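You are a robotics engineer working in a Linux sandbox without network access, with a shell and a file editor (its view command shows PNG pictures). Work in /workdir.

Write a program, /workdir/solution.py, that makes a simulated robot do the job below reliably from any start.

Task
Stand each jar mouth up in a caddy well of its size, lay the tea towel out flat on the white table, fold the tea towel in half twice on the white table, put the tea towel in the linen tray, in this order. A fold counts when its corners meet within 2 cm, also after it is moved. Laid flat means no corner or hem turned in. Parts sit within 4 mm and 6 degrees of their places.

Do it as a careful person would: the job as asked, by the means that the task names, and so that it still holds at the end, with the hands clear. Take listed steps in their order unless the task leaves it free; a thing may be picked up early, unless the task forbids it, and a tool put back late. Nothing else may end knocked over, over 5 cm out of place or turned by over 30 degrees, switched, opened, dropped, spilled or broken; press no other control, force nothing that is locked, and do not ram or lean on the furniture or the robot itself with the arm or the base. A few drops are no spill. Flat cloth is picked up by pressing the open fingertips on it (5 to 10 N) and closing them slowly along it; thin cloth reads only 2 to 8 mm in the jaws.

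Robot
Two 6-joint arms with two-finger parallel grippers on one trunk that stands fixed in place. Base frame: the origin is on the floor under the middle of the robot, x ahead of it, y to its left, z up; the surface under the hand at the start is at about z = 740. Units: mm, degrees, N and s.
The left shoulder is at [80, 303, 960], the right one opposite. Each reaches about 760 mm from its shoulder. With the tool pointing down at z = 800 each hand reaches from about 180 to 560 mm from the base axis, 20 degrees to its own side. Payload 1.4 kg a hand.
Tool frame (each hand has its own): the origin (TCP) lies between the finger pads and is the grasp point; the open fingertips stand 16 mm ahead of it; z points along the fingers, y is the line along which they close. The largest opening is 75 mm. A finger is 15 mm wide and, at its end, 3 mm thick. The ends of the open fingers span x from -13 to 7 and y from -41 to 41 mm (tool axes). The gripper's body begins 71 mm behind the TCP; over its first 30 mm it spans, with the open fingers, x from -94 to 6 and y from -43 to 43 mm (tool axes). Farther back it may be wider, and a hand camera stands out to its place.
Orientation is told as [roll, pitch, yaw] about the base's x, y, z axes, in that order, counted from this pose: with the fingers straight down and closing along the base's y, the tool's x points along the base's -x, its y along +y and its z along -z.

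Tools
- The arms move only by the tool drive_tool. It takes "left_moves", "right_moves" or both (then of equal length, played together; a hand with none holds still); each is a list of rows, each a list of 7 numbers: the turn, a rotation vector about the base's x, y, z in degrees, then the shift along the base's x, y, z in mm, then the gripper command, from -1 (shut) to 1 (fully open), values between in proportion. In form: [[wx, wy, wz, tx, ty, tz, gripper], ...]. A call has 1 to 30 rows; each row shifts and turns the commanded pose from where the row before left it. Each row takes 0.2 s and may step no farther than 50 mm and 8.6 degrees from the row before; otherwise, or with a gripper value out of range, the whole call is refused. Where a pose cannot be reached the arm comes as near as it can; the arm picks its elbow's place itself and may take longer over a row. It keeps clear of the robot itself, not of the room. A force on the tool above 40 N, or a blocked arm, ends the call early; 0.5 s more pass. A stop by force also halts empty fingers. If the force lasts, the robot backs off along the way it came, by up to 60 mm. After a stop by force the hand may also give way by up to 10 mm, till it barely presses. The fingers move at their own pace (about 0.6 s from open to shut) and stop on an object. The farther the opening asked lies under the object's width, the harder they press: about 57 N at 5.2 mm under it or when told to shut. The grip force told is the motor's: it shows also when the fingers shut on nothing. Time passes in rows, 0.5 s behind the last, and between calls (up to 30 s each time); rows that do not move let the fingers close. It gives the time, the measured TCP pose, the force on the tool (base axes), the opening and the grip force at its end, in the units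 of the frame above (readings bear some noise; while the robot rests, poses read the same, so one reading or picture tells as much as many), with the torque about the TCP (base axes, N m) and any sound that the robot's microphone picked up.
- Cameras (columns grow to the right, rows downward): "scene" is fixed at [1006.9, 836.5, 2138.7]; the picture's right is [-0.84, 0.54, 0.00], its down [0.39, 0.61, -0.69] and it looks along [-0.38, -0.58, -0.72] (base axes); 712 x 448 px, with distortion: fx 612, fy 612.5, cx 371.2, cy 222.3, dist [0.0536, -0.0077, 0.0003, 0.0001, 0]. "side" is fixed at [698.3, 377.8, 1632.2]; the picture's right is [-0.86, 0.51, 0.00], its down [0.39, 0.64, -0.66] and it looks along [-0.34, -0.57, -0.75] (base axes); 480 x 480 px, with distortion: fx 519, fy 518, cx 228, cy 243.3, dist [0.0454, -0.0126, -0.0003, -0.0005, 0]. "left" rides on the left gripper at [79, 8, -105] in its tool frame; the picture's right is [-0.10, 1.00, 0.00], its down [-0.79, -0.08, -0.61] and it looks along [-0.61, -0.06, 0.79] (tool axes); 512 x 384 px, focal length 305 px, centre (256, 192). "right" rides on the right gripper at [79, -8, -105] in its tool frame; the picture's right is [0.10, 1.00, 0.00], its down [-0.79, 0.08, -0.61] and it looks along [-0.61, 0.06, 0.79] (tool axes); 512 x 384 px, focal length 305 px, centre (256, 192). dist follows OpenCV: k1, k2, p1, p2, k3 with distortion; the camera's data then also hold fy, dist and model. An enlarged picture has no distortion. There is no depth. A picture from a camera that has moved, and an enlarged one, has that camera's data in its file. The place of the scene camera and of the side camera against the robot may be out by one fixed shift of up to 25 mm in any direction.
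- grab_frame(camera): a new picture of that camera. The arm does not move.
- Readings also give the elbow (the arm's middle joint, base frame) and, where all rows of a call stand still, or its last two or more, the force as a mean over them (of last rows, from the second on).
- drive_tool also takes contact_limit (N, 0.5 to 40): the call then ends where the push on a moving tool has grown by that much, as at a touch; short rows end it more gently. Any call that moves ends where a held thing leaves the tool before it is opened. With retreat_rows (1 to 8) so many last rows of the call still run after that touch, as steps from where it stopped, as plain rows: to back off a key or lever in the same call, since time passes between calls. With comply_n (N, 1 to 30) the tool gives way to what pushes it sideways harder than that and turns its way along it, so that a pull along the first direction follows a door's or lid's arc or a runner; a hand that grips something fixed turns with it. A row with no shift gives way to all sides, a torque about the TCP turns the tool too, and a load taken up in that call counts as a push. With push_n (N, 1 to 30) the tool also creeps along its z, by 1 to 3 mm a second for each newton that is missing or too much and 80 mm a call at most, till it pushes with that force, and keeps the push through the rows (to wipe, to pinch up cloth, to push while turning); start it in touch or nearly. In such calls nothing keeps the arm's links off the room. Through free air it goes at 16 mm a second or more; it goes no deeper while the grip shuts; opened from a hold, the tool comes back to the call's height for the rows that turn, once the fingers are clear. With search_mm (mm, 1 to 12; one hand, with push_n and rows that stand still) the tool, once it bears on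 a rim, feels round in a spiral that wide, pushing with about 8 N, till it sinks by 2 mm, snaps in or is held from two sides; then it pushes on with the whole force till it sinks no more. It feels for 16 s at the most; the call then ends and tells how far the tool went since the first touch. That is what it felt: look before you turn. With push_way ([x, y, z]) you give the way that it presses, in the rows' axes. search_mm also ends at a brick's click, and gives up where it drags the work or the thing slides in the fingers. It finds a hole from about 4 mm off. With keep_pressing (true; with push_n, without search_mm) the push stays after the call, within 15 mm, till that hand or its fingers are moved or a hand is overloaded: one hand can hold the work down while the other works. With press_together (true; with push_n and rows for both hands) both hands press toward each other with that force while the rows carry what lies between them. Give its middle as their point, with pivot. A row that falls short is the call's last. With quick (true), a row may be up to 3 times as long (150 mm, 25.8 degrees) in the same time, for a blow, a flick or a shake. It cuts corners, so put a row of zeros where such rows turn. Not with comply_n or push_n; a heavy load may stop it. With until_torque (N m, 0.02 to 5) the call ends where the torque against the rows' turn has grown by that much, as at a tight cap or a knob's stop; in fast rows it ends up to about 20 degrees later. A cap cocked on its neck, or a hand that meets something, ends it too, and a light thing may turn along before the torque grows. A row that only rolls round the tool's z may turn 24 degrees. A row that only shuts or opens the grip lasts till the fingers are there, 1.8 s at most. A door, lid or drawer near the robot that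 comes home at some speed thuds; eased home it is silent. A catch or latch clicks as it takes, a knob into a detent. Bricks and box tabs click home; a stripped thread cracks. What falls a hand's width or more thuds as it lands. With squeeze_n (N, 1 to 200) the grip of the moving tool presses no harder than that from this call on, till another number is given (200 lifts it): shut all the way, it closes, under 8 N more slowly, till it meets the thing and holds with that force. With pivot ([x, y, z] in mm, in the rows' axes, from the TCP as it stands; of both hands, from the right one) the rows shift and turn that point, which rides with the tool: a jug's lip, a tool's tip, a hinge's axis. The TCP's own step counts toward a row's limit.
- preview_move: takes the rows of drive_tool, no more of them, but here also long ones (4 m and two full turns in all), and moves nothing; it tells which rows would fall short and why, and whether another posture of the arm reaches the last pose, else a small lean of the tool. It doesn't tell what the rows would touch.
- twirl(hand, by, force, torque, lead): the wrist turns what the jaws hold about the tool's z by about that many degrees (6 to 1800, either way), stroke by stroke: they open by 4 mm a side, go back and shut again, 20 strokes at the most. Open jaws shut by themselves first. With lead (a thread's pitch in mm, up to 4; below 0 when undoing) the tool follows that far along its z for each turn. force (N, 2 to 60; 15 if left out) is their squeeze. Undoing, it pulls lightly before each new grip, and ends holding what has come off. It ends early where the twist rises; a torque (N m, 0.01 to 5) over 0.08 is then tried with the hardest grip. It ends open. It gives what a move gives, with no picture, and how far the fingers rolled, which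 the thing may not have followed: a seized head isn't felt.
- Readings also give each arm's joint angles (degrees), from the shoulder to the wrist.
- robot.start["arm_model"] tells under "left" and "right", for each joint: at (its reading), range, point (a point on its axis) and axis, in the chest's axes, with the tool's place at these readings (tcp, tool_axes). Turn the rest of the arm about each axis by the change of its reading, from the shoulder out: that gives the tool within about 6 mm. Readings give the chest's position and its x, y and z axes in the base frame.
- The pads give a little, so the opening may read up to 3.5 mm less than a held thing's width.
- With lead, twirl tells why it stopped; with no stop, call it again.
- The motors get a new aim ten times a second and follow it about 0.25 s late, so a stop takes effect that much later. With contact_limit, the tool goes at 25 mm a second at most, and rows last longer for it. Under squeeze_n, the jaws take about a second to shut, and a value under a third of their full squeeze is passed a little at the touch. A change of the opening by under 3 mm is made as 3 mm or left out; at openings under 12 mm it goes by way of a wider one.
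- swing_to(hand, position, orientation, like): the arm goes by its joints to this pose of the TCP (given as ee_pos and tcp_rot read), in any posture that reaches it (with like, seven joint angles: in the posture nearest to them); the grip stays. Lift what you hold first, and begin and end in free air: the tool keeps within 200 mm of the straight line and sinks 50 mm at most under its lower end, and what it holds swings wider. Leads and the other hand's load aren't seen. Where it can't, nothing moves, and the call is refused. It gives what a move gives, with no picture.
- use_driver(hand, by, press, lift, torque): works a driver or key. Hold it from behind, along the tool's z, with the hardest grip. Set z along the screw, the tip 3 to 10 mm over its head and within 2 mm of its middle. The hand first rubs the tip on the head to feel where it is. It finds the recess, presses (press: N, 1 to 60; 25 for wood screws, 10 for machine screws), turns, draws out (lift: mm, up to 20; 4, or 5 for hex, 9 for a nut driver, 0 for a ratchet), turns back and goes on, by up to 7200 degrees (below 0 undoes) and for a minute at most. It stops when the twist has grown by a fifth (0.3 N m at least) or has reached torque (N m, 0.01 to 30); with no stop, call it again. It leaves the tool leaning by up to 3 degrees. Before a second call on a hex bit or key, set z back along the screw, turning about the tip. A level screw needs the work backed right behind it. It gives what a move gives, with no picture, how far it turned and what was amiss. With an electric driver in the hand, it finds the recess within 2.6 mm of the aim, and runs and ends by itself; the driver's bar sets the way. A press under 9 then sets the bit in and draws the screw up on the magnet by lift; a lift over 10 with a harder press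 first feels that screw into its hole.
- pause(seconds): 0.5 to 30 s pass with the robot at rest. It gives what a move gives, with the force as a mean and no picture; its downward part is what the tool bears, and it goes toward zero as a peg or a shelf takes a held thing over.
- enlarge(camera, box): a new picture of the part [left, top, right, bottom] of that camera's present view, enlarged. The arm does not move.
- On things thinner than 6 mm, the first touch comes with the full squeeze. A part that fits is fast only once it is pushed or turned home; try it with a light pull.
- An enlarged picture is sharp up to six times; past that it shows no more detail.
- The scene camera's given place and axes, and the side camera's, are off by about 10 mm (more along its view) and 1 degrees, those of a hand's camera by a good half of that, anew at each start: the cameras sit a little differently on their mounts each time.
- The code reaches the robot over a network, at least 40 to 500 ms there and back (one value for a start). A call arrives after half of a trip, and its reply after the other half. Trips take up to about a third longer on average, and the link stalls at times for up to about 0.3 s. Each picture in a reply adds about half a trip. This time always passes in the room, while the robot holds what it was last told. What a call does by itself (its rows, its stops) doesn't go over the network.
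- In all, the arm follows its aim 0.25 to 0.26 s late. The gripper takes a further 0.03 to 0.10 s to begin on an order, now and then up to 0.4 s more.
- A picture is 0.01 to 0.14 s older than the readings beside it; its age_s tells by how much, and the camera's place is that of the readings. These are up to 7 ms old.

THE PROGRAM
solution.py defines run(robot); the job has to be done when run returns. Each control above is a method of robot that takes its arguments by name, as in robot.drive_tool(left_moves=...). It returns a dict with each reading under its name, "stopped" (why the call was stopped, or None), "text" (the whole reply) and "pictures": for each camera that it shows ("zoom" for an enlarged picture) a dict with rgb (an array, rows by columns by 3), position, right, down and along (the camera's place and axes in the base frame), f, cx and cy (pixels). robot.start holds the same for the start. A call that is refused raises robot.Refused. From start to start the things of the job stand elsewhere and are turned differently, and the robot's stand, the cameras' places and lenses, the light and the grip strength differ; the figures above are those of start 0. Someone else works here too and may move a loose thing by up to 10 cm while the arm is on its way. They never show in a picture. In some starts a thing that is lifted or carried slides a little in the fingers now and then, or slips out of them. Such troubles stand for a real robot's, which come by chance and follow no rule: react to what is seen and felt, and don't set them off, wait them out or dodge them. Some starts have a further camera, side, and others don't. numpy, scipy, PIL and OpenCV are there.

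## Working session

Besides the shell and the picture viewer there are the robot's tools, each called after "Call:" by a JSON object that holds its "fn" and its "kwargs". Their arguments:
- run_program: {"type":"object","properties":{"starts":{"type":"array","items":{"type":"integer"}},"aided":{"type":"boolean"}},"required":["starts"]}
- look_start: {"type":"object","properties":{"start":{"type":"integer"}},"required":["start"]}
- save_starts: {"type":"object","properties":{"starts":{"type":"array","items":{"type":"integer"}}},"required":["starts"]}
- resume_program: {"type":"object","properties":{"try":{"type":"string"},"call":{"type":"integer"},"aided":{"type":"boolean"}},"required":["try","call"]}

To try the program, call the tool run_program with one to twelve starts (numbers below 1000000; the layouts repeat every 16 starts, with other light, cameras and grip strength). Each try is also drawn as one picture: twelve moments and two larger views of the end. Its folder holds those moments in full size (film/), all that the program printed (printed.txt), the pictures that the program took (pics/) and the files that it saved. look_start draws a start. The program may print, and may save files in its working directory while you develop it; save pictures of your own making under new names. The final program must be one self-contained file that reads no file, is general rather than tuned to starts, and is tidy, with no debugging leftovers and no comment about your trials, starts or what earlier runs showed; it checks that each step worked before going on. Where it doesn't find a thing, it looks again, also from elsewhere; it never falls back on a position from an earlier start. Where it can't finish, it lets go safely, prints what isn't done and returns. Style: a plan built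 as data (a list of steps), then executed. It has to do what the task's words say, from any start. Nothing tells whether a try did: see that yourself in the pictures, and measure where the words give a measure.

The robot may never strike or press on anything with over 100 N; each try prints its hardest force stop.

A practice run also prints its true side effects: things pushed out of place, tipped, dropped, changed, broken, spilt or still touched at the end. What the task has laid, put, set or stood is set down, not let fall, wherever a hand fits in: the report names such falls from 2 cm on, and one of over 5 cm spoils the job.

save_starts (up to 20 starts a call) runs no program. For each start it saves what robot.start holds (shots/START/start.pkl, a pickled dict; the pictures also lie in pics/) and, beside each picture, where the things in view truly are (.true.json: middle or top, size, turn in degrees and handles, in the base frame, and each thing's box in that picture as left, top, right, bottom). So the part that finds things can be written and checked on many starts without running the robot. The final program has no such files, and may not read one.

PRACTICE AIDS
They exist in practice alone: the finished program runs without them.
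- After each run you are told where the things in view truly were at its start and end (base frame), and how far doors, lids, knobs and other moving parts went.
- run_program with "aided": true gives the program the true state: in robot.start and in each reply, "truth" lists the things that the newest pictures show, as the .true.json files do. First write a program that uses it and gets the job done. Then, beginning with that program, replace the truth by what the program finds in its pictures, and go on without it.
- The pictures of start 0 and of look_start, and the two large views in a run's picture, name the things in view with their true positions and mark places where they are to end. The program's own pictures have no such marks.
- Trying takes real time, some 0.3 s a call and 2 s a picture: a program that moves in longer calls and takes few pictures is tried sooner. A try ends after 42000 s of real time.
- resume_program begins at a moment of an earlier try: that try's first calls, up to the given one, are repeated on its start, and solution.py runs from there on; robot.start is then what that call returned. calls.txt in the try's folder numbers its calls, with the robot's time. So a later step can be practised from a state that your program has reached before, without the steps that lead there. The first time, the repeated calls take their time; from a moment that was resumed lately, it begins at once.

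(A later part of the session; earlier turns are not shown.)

```bash
cd /workdir && cat runs/038_start1/out.txt | dev/c.sh | cut -c1-260; cat dev/kit.py | head -30; cat src/20_rig.py
```

```text
[0 0s] c1.3 gap74 r [ 441 -127]>[ 565 -136] l [462 145]>[565 164]
[8 693s] pinched [[ 1 -1 -1] [-1 1 -3]] [[643 151 7] [285 176 1] [268 -135 1] [620 -162 1]] [358 352 314 310 471 475] 0.91 757.0 [2.0 60.6 2.3 60.3]
[13 709s] fold1 [[392 170 1] [386 172 3] [383 -138 3] [392 -146 1]] [6 12 316 310 308 318] 0.5 759.0 [42.1 0.0 42.1 0.1]
[13 709s] slide c2.9 gap59 l [413 134]>[596 110] r [ 552 -106]>[331 -2]
[20 730s] slid [[-9 7 60] [ 7 -3 71]] [[617 135 1] [621 140 1] [312 157 2] [305 150 1]] [6 9 312 309 306 316] 0.49 761.0 [14.0 0.0 14.0 0.1]
[21 730s] c3.7 gap33 r [452 -26]>[490 27] l [460 127]>[578 180]
[26 750s] pressed [l np.float640.5 [458.1 128.6 0.1] [-3 2 14] 71.8 0.0 r np.float640.2 [451.4 -26.2 -0.5] [ 1 2 11] 71.8 0.0]
[29 756s] closed [l np.float641.3 [455.6 126.8 5.2] [ 2 -0 -0] 3.5 59.6 r np.float64-0.4 [453.3 -23.7 17. ] [-1 -1 -1] 2.7 56.8] [[591 132 1] [592 134 2] [338 150 1] [320 138 5]] [2 21 271 254 253 272] 0.4 782.0 [3.5 59.6 2.7 56.8]
[33 763s] top [[338 309 19] [344 310 28] [334 340 38] [323 330 17]] [10 26 25 32 36 31] 0.09 920.0 [3.5 59.5 2.7 56.5]
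[36 766s] touch [[347 301 1] [366 292 1] [366 321 5] [339 321 1]] [21 27 21 29 27 40] 0.13 888.0 [3.5 60.1 2.7 56.6]
[39 771s] laid [[475 239 2] [486 236 1] [495 254 2] [469 256 1]] [11 26 17 20 25 25] 0.24 786.0 [3.5 59.5 2.7 56.5]
[41 776s] released [[475 241 2] [485 238 1] [492 258 2] [469 259 3]] [10 23 18 21 24 25] 0.27 776.0 [71.8 0.0 71.8 0.1]
[44 776s] END maxrss 282
FILM=[]
def film(st,around,cams,label='',name='film1.png',cols=5):
    for c in cams:
        v=st.look(st.cameras[c[:-1]]) if c.endswith('!') else st.look(st.cameras[c],around)
        im=np.zeros((234,312,3),np.uint8)
        if v:
            x=v.rgb[0:255,86:426] if c.endswith('!') else v.rgb; k=min(312/x.shape[1],234/x.shape[0]); x=cv2.resize(x,None,fx=k,fy=k,interpolation=cv2.INTER_AREA)[:234,:312]; im[:x.shape[0],:x.shape[1]]=x[...,::-1]
        cv2.putText(im,f'{label} {c}',(3,14),0,.5,(0,0,220),1); FILM.append(im)
    r=FILM+[0*FILM[0]]*(-len(FILM)%cols); cv2.imwrite(name,np.vstack([np.hstack(r[i:i+cols]) for i in range(0,len(r),cols)]))
def tell(st,label,*a):
    c=towel_truth(st,SPY); d=norm(c[:,None]-c); say(label,*a,(c-[0,0,740]).round().astype(int).tolist(),[int(d[i,j]) for i,j in ((0,1),(3,2),(0,3),(1,2),(0,2),(1,3))],SPY.known['tea towel'].get('lies_open'),SPY.known['tea towel'].get('top_z'),[(a.width,a.grip_force) for a in st.arms]); return c
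def close(h,force,ramp=(1,.8,.6,.4,0,0),arms=None):
    arms=arms or list(h.paths); h.press(arms,force); aims={}; say('pressed',[(a.tip.round(),a.force.round()) for a in arms])
    for p in h.pulls:
        a=p.arm; line=at_height(a.pose[1][:,1],0.0); inward=-h.kind.lead*line*(line@heading(p.outward[0]))
        aims[a]=a.aim+np.outer(np.minimum(1,.3+1.2*(1-np.array(ramp))),a.shift_tip(a.joints,inward)-a.joints)
    h.rig.send({a:aims[a] for a in arms},h.kind.opening*np.array(ramp))
def probe(st,arm,spot,outward,kind,force,label,ramp=(1,.8,.6,.4,0,0),lift=40):
    track=spot+np.outer([0,lift/2,lift,10],UP); h=Haul(st,[Pull(arm,track,np.full(4,outward),10*UP)],kind); say(label,'cost',round(h.cost,1))
    arm.opening=kind.opening; st.travel(arm,h.paths[arm][0],rest=2); other=st.rig.other(arm).name; around=surroundings(spot,70,40)
    close(h,force,ramp); tell(st,'closed',arm.tip.round()); film(st,around,[arm.name+'!',other],label+' shut')
    try: h.rig.follow({arm:h.paths[arm][SUBSTEPS+2:3*SUBSTEPS+1]},.3,rest=2)
    except Slip: say('SLIP')
    tell(st,'lifted',arm.tip.round()); film(st,around,[arm.name+'!',other,'scene'],label+' up')
    return h
SLOW=np.append(np.linspace(1,.33,8),[0,0])
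def do(st,h,force,label,ramp=SLOW,cam='scene'):
    say(label,'cost',round(h.cost,1),round(min(h.mutual_gap,999))); me=h.pulls[0].arm.name+'!'
    st.park(*[a for a in st.arms if a not in h.paths] or [h.pulls[1].arm])
    for a,p in h.paths.items(): a.opening=h.kind.opening; st.travel(a,p[0],rest=2)
# ------------------------------------------------------------------------------------------ motion

ROW_SHIFT, ROW_TURN, ROWS_PER_CALL = 48.0, 8.3 * DEG, 30


def row_lengths(arm, joints):
    """The length of each step of a joint path, in rows at full speed."""
    position, tool = arm.forward(joints)
    turn = norm(to_rotvec(tool[1:] @ np.swapaxes(tool[:-1], 1, 2)))
    swing = abs(np.diff(joints, axis=0)).max(axis=1) / 1.3
    return np.maximum(norm(np.diff(position, axis=0)) / ROW_SHIFT, np.maximum(turn, swing) / ROW_TURN)


def resample(values, stations, wanted):
    return np.stack([np.interp(wanted, stations, column) for column in np.transpose(values)], axis=1)


class Rig:
    """Moves the two arms along joint paths, making up for the friction of their soft joints."""

    def __init__(self, robot):
        self.robot = robot
        self.arms = [Arm(name, robot.start) for name in ("left", "right")]

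    def other(self, arm):
        return self.arms[arm is self.arms[0]]

    def call(self, control, **arguments):
        try:
            reply = getattr(self.robot, control)(**arguments)
        except self.robot.Refused as refusal:
            raise Trouble(f"{control} was refused: {refusal}") from refusal
        if "left_ee_pos" in reply:
            for arm in self.arms:
                arm.take(reply)
        return reply

    def send(self, aims, openings=None):
        """Commands, for each arm, a series of joint aims (as read), one row each, and perhaps of openings.

        Returns why the arms did not get through it, if they did not.
        """
        series = {}
        for arm, joints in aims.items():
            jaws = np.full(len(joints), arm.opening) if openings is None else openings
            series[arm] = np.column_stack([[arm.aim, *np.clip(joints, JOINT_LOW, JOINT_HIGH)], [jaws[0], *jaws]])
        while True:
            lengths = np.max([row_lengths(arm, s[:, :6]) for arm, s in series.items()], axis=0)
            if lengths.max() <= 1:
                break
            steps = np.hstack([0] + [i + np.arange(1, n + 1) / n for i, n in enumerate(lengths // 1 + 1)])
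            series = {arm: resample(s, np.arange(len(s)), steps) for arm, s in series.items()}
        for first in range(0, len(lengths), ROWS_PER_CALL):
            parts = {arm: s[first:first + ROWS_PER_CALL + 1] for arm, s in series.items()}
            reply = self.call("drive_tool", **{arm.name + "_moves": self.rows(arm, part) for arm, part in parts.items()})
            for arm, part in parts.items():
                arm.aim, arm.opening = part[-1, :6], part[-1, 6]
            fault = reply["stopped"] or next((key for key in reply if "out of reach" in key), None)
            if fault:
                for arm in self.arms:
                    self.resync(arm)
                if "left the tool" in fault:
                    raise Slip("something slipped from the fingers")
                return fault
        return None

    @staticmethod
    def rows(arm, series):
        position, tool = arm.forward(series[:, :6])
        turns = to_rotvec(tool[1:] @ np.swapaxes(tool[:-1], 1, 2)) / DEG
        grips = np.clip(2 * series[1:, 6] / FULL_OPENING - 1, -1, 1)
        return np.column_stack([turns, np.diff(position, axis=0), grips]).tolist()

    def follow(self, paths, speed=1.0, press=0.0, rest=1, sliding=False):
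        """Runs equally long joint paths together; `press` is a downward force at their end."""
        paths = {arm: np.vstack([arm.joints, path]) for arm, path in paths.items()}
        lengths = np.max([row_lengths(arm, path) for arm, path in paths.items()], axis=0)
        stations = np.concatenate([[0], np.cumsum(lengths + 1e-6)])
        pace = np.concatenate([[0.6], np.ones(int(stations[-1] / (0.92 * speed))), [0.55, 0.2]])
        wanted = stations[-1] * np.cumsum(pace) / pace.sum()
        aims, steady = {}, {}
        for arm, path in paths.items():
            joints = resample(path, stations, wanted)
            senses = self.senses(path[0], joints, arm.sense)
            aim = arm.to_read(joints, senses) + senses * arm.dead_band(joints)
            torque = arm.jacobian(joints[-1], arm.forward(joints[-1])[0])[2] * -press / 1000
            aims[arm] = np.vstack([aim + sliding * torque / STIFFNESS] + [aim[-1] + torque / STIFFNESS] * rest)
            arm.sense = senses[-1]
            steady[arm] = (joints[-1] - joints[max(len(joints) - 6, 0)]) * arm.sense > 3 * DEG
        fault = self.send(aims)
        if fault and any(norm(arm.tip - arm.tip_at(path[-1])) > 35 for arm, path in paths.items()):
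            raise Trouble(f"a move fell short: {fault}")
        if not (press or fault):
            for arm, moved in steady.items():
                ratio = (arm.aim - arm.read) * arm.sense / arm.dead_band(arm.read)
                arm.friction[moved] *= np.clip(ratio[moved], 0.6, 1.6) ** 0.2

    @staticmethod
    def senses(start, joints, sense):
        """The direction in which each joint is travelling at each point of a path."""
        farthest, senses = start, []
        for q in joints:
            sense = np.where(abs(q - farthest) > 0.08 * DEG, np.sign(q - farthest), sense)
            farthest = np.where((q - farthest) * sense > 0, q, farthest)
            senses.append(sense)
        return np.array(senses)

    def settle(self, goals, within=1.0, point=FINGERTIP, tries=4):
        """Nudges sticking joints till a point on each tool is that near to where it should be."""
        for _ in range(tries):
            aims = {}
            for arm, goal in goals.items():
                (position, tool), (wanted, axes) = arm.pose, arm.forward(goal)
                error = goal - arm.joints
                near = norm(position + tool @ point - wanted - axes @ point) < within
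                if near and abs(error).max() < within * 0.8 * DEG:
                    continue
                moving = abs(error) > 0.07 * DEG
                sense = np.where(moving, np.sign(error), arm.sense)
                reversal = (sense - arm.sense) * (0.85 * arm.dead_band(goal) + GEAR_PLAY)
                aims[arm] = [arm.aim + moving * error + reversal] * 2
                arm.sense = sense
            if not aims:
                return
            self.send(aims)

    def set_jaws(self, openings):
        for arm, opening in openings.items():
            arm.opening = opening
        self.send({arm: [arm.aim] * 2 for arm in openings})

    def resync(self, arm):
        """Makes the command known again after a call that has shifted it by itself."""
        position, tool = arm.forward(arm.read)
        angles = Rotation.from_matrix(tool @ attitude(0, 0).T).as_euler("xyz", degrees=True)
        arm.aim, arm.sense = arm.read.copy(), np.zeros(6)
        self.call("swing_to", hand=arm.name, position=position.tolist(), orientation=angles.tolist(),
                  like=arm.angles)

    def wait(self, seconds):
        self.call("pause", seconds=seconds)
```

```bash
cd /workdir && cat > /tmp/e.py <<'EOF'
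import sys; sys.path.insert(0,'/workdir/dev')
from ed import *
sub('72_towel_haul.py',("""                rig.follow({arm: [arm.shift_tip(arm.joints, kind.easing * UP)] for arm in arms})
""","""                goals = {arm: arm.shift_tip(arm.joints, kind.easing * UP) for arm in arms}
                rig.follow({arm: [(arm.joints + goal) / 2] for arm, goal in goals.items()})
                rig.settle(goals, within=3, tries=3)
"""))
EOF
python3 /tmp/e.py; sed -i 's/f.opening,f.drop=42,6/f.opening,f.drop=42,10/; s/=8,140,72,7,36,6/=8,140,72,10,36,6/' dev/x_r.py; python3 build.py x_r.py
```

```text
3037 lines
```

Call:
{"fn": "resume_program", "kwargs": {"try": "026_start1", "call": 325, "aided": true}}

```text
start 1: the program ran to its end; ended at 790 s after 48 calls; force stops 0; side effects: none; picture: runs/039_start1/film.png
truly, at the start (base frame, mm): jar caddy middle [563.0, 397.0, 757.0], turned -108.0 degrees; small washed jar middle [315.0, 358.0, 773.0], turned 122.0 degrees; small washed jar middle [332.0, 94.0, 773.0], turned -70.0 degrees; large washed jar middle [498.0, 188.0, 787.0], turned 0.0 degrees; large washed jar middle [415.0, 139.0, 787.0], turned -31.0 degrees; tea towel middle [500.0, -30.0, 761.0], its own corners [[495.0, -18.0, 745.0], [471.0, -165.0, 755.0], [515.0, -67.0, 799.0], [549.0, 115.0, 741.0]], 24% lying open; white table top [542.0, -35.0, 740.0], turned 90.0 degrees; tray top [442.0, -355.0, 744.0], turned -90.0 degrees; linen tray middle [442.0, -355.0, 752.0], turned -90.0 degrees
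truly, at the end (base frame, mm): jar caddy middle [559.0, 400.0, 757.0], turned -108.0 degrees; small washed jar middle [512.0, 415.0, 783.0], turned 52.0 degrees; small washed jar middle [453.0, 433.0, 783.0], turned -5.0 degrees; large washed jar middle [581.0, 392.0, 797.0], turned 5.0 degrees; large washed jar middle [655.0, 369.0, 797.0], turned -1.0 degrees; tea towel middle [491.0, 135.0, 745.0], its own corners [[494.0, 251.0, 743.0], [506.0, 248.0, 741.0], [503.0, 255.0, 742.0], [475.0, 255.0, 747.0]], 27% lying open; white table top [542.0, -35.0, 740.0], turned 90.0 degrees; tray top [442.0, -355.0, 744.0], turned -90.0 degrees; linen tray middle [442.0, -355.0, 752.0], turned -90.0 degrees; pipe lamp leaflet middle [537.0, -250.0, 543.0], turned -90.0 degrees
```

```bash
cd /workdir && dev/r.sh
```

```text
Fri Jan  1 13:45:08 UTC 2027
runs/039_start1/
[0 0s] c1.3 gap74 r [ 441 -127]>[ 565 -136] l [462 145]>[565 164]
[8 698s] pinched [[ 1 -1 -1] [-2 1 -4]] [[643 152 8] [283 174 1] [266 -136 1] [621 -162 2]] [360 355 315 309 473 475] 0.91 758.0 [2.7 17.6 2.7 13.0]
[13 715s] fold1 [[393 168 1] [386 168 2] [384 -140 2] [394 -147 1]] [7 12 315 308 308 315] 0.51 757.0 [41.7 0.1 41.7 0.2]
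[13 715s] slide c2.9 gap59 l [414 133]>[597 110] r [ 554 -109]>[330 -2]
[20 736s] slid [[-7 6 62] [ 9 -6 70]] [[619 134 1] [623 136 1] [313 157 2] [307 149 1]] [4 10 312 311 307 316] 0.5 762.0 [13.7 0.0 13.7 0.0]
[21 736s] c3.7 gap33 r [452 -27]>[490 27] l [461 125]>[578 180]
[28 758s] pressed [l np.float640.6 [461.9 125.9 -0.3] [-4 2 11] 71.8 0.0 r np.float640.1 [451.6 -27.1 -0.8] [ 0 1 10] 72.2 0.2]
[33 770s] closed [l np.float640.4 [462.6 124.9 9.6] [ 3 0 -0] 3.5 59.5 r np.float640.2 [450.9 -25.7 9.9] [2 1 0] 3.1 60.5] [[596 138 1] [597 140 2] [356 166 1] [331 152 5]] [2 28 265 242 241 266] 0.45 770.0 [3.5 59.5 3.1
[37 776s] top [[363 319 21] [370 315 34] [353 336 43] [335 327 13]] [15 36 30 28 29 42] 0.07 918.0 [3.5 59.5 3.1 59.5]
[40 779s] touch [[361 320 4] [387 307 5] [368 333 12] [337 324 1]] [29 33 24 32 16 53] 0.12 882.0 [3.5 60.1 3.1 60.4]
[43 784s] laid [[498 258 3] [510 254 1] [515 259 1] [479 261 7]] [12 36 19 7 17 32] 0.24 772.0 [3.5 60.4 3.1 59.8]
[45 790s] released [[493 260 3] [505 257 1] [502 264 2] [474 264 7]] [12 28 19 7 9 32] 0.27 766.0 [72.2 0.0 72.2 0.2]
[48 790s] END maxrss 282
```

View /workdir/view/a.png

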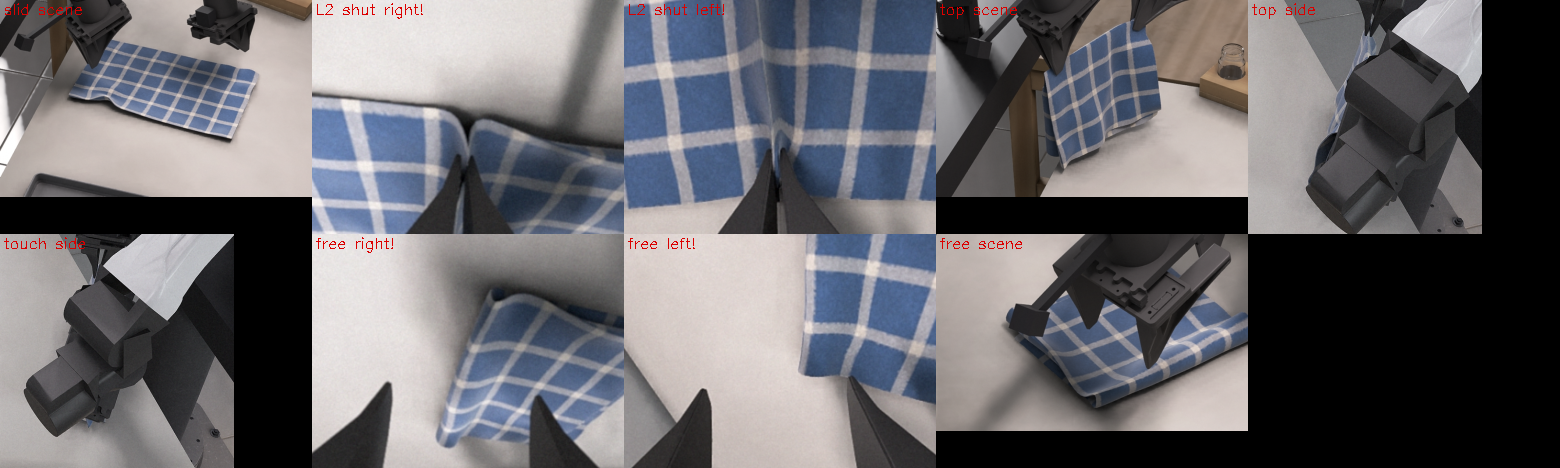

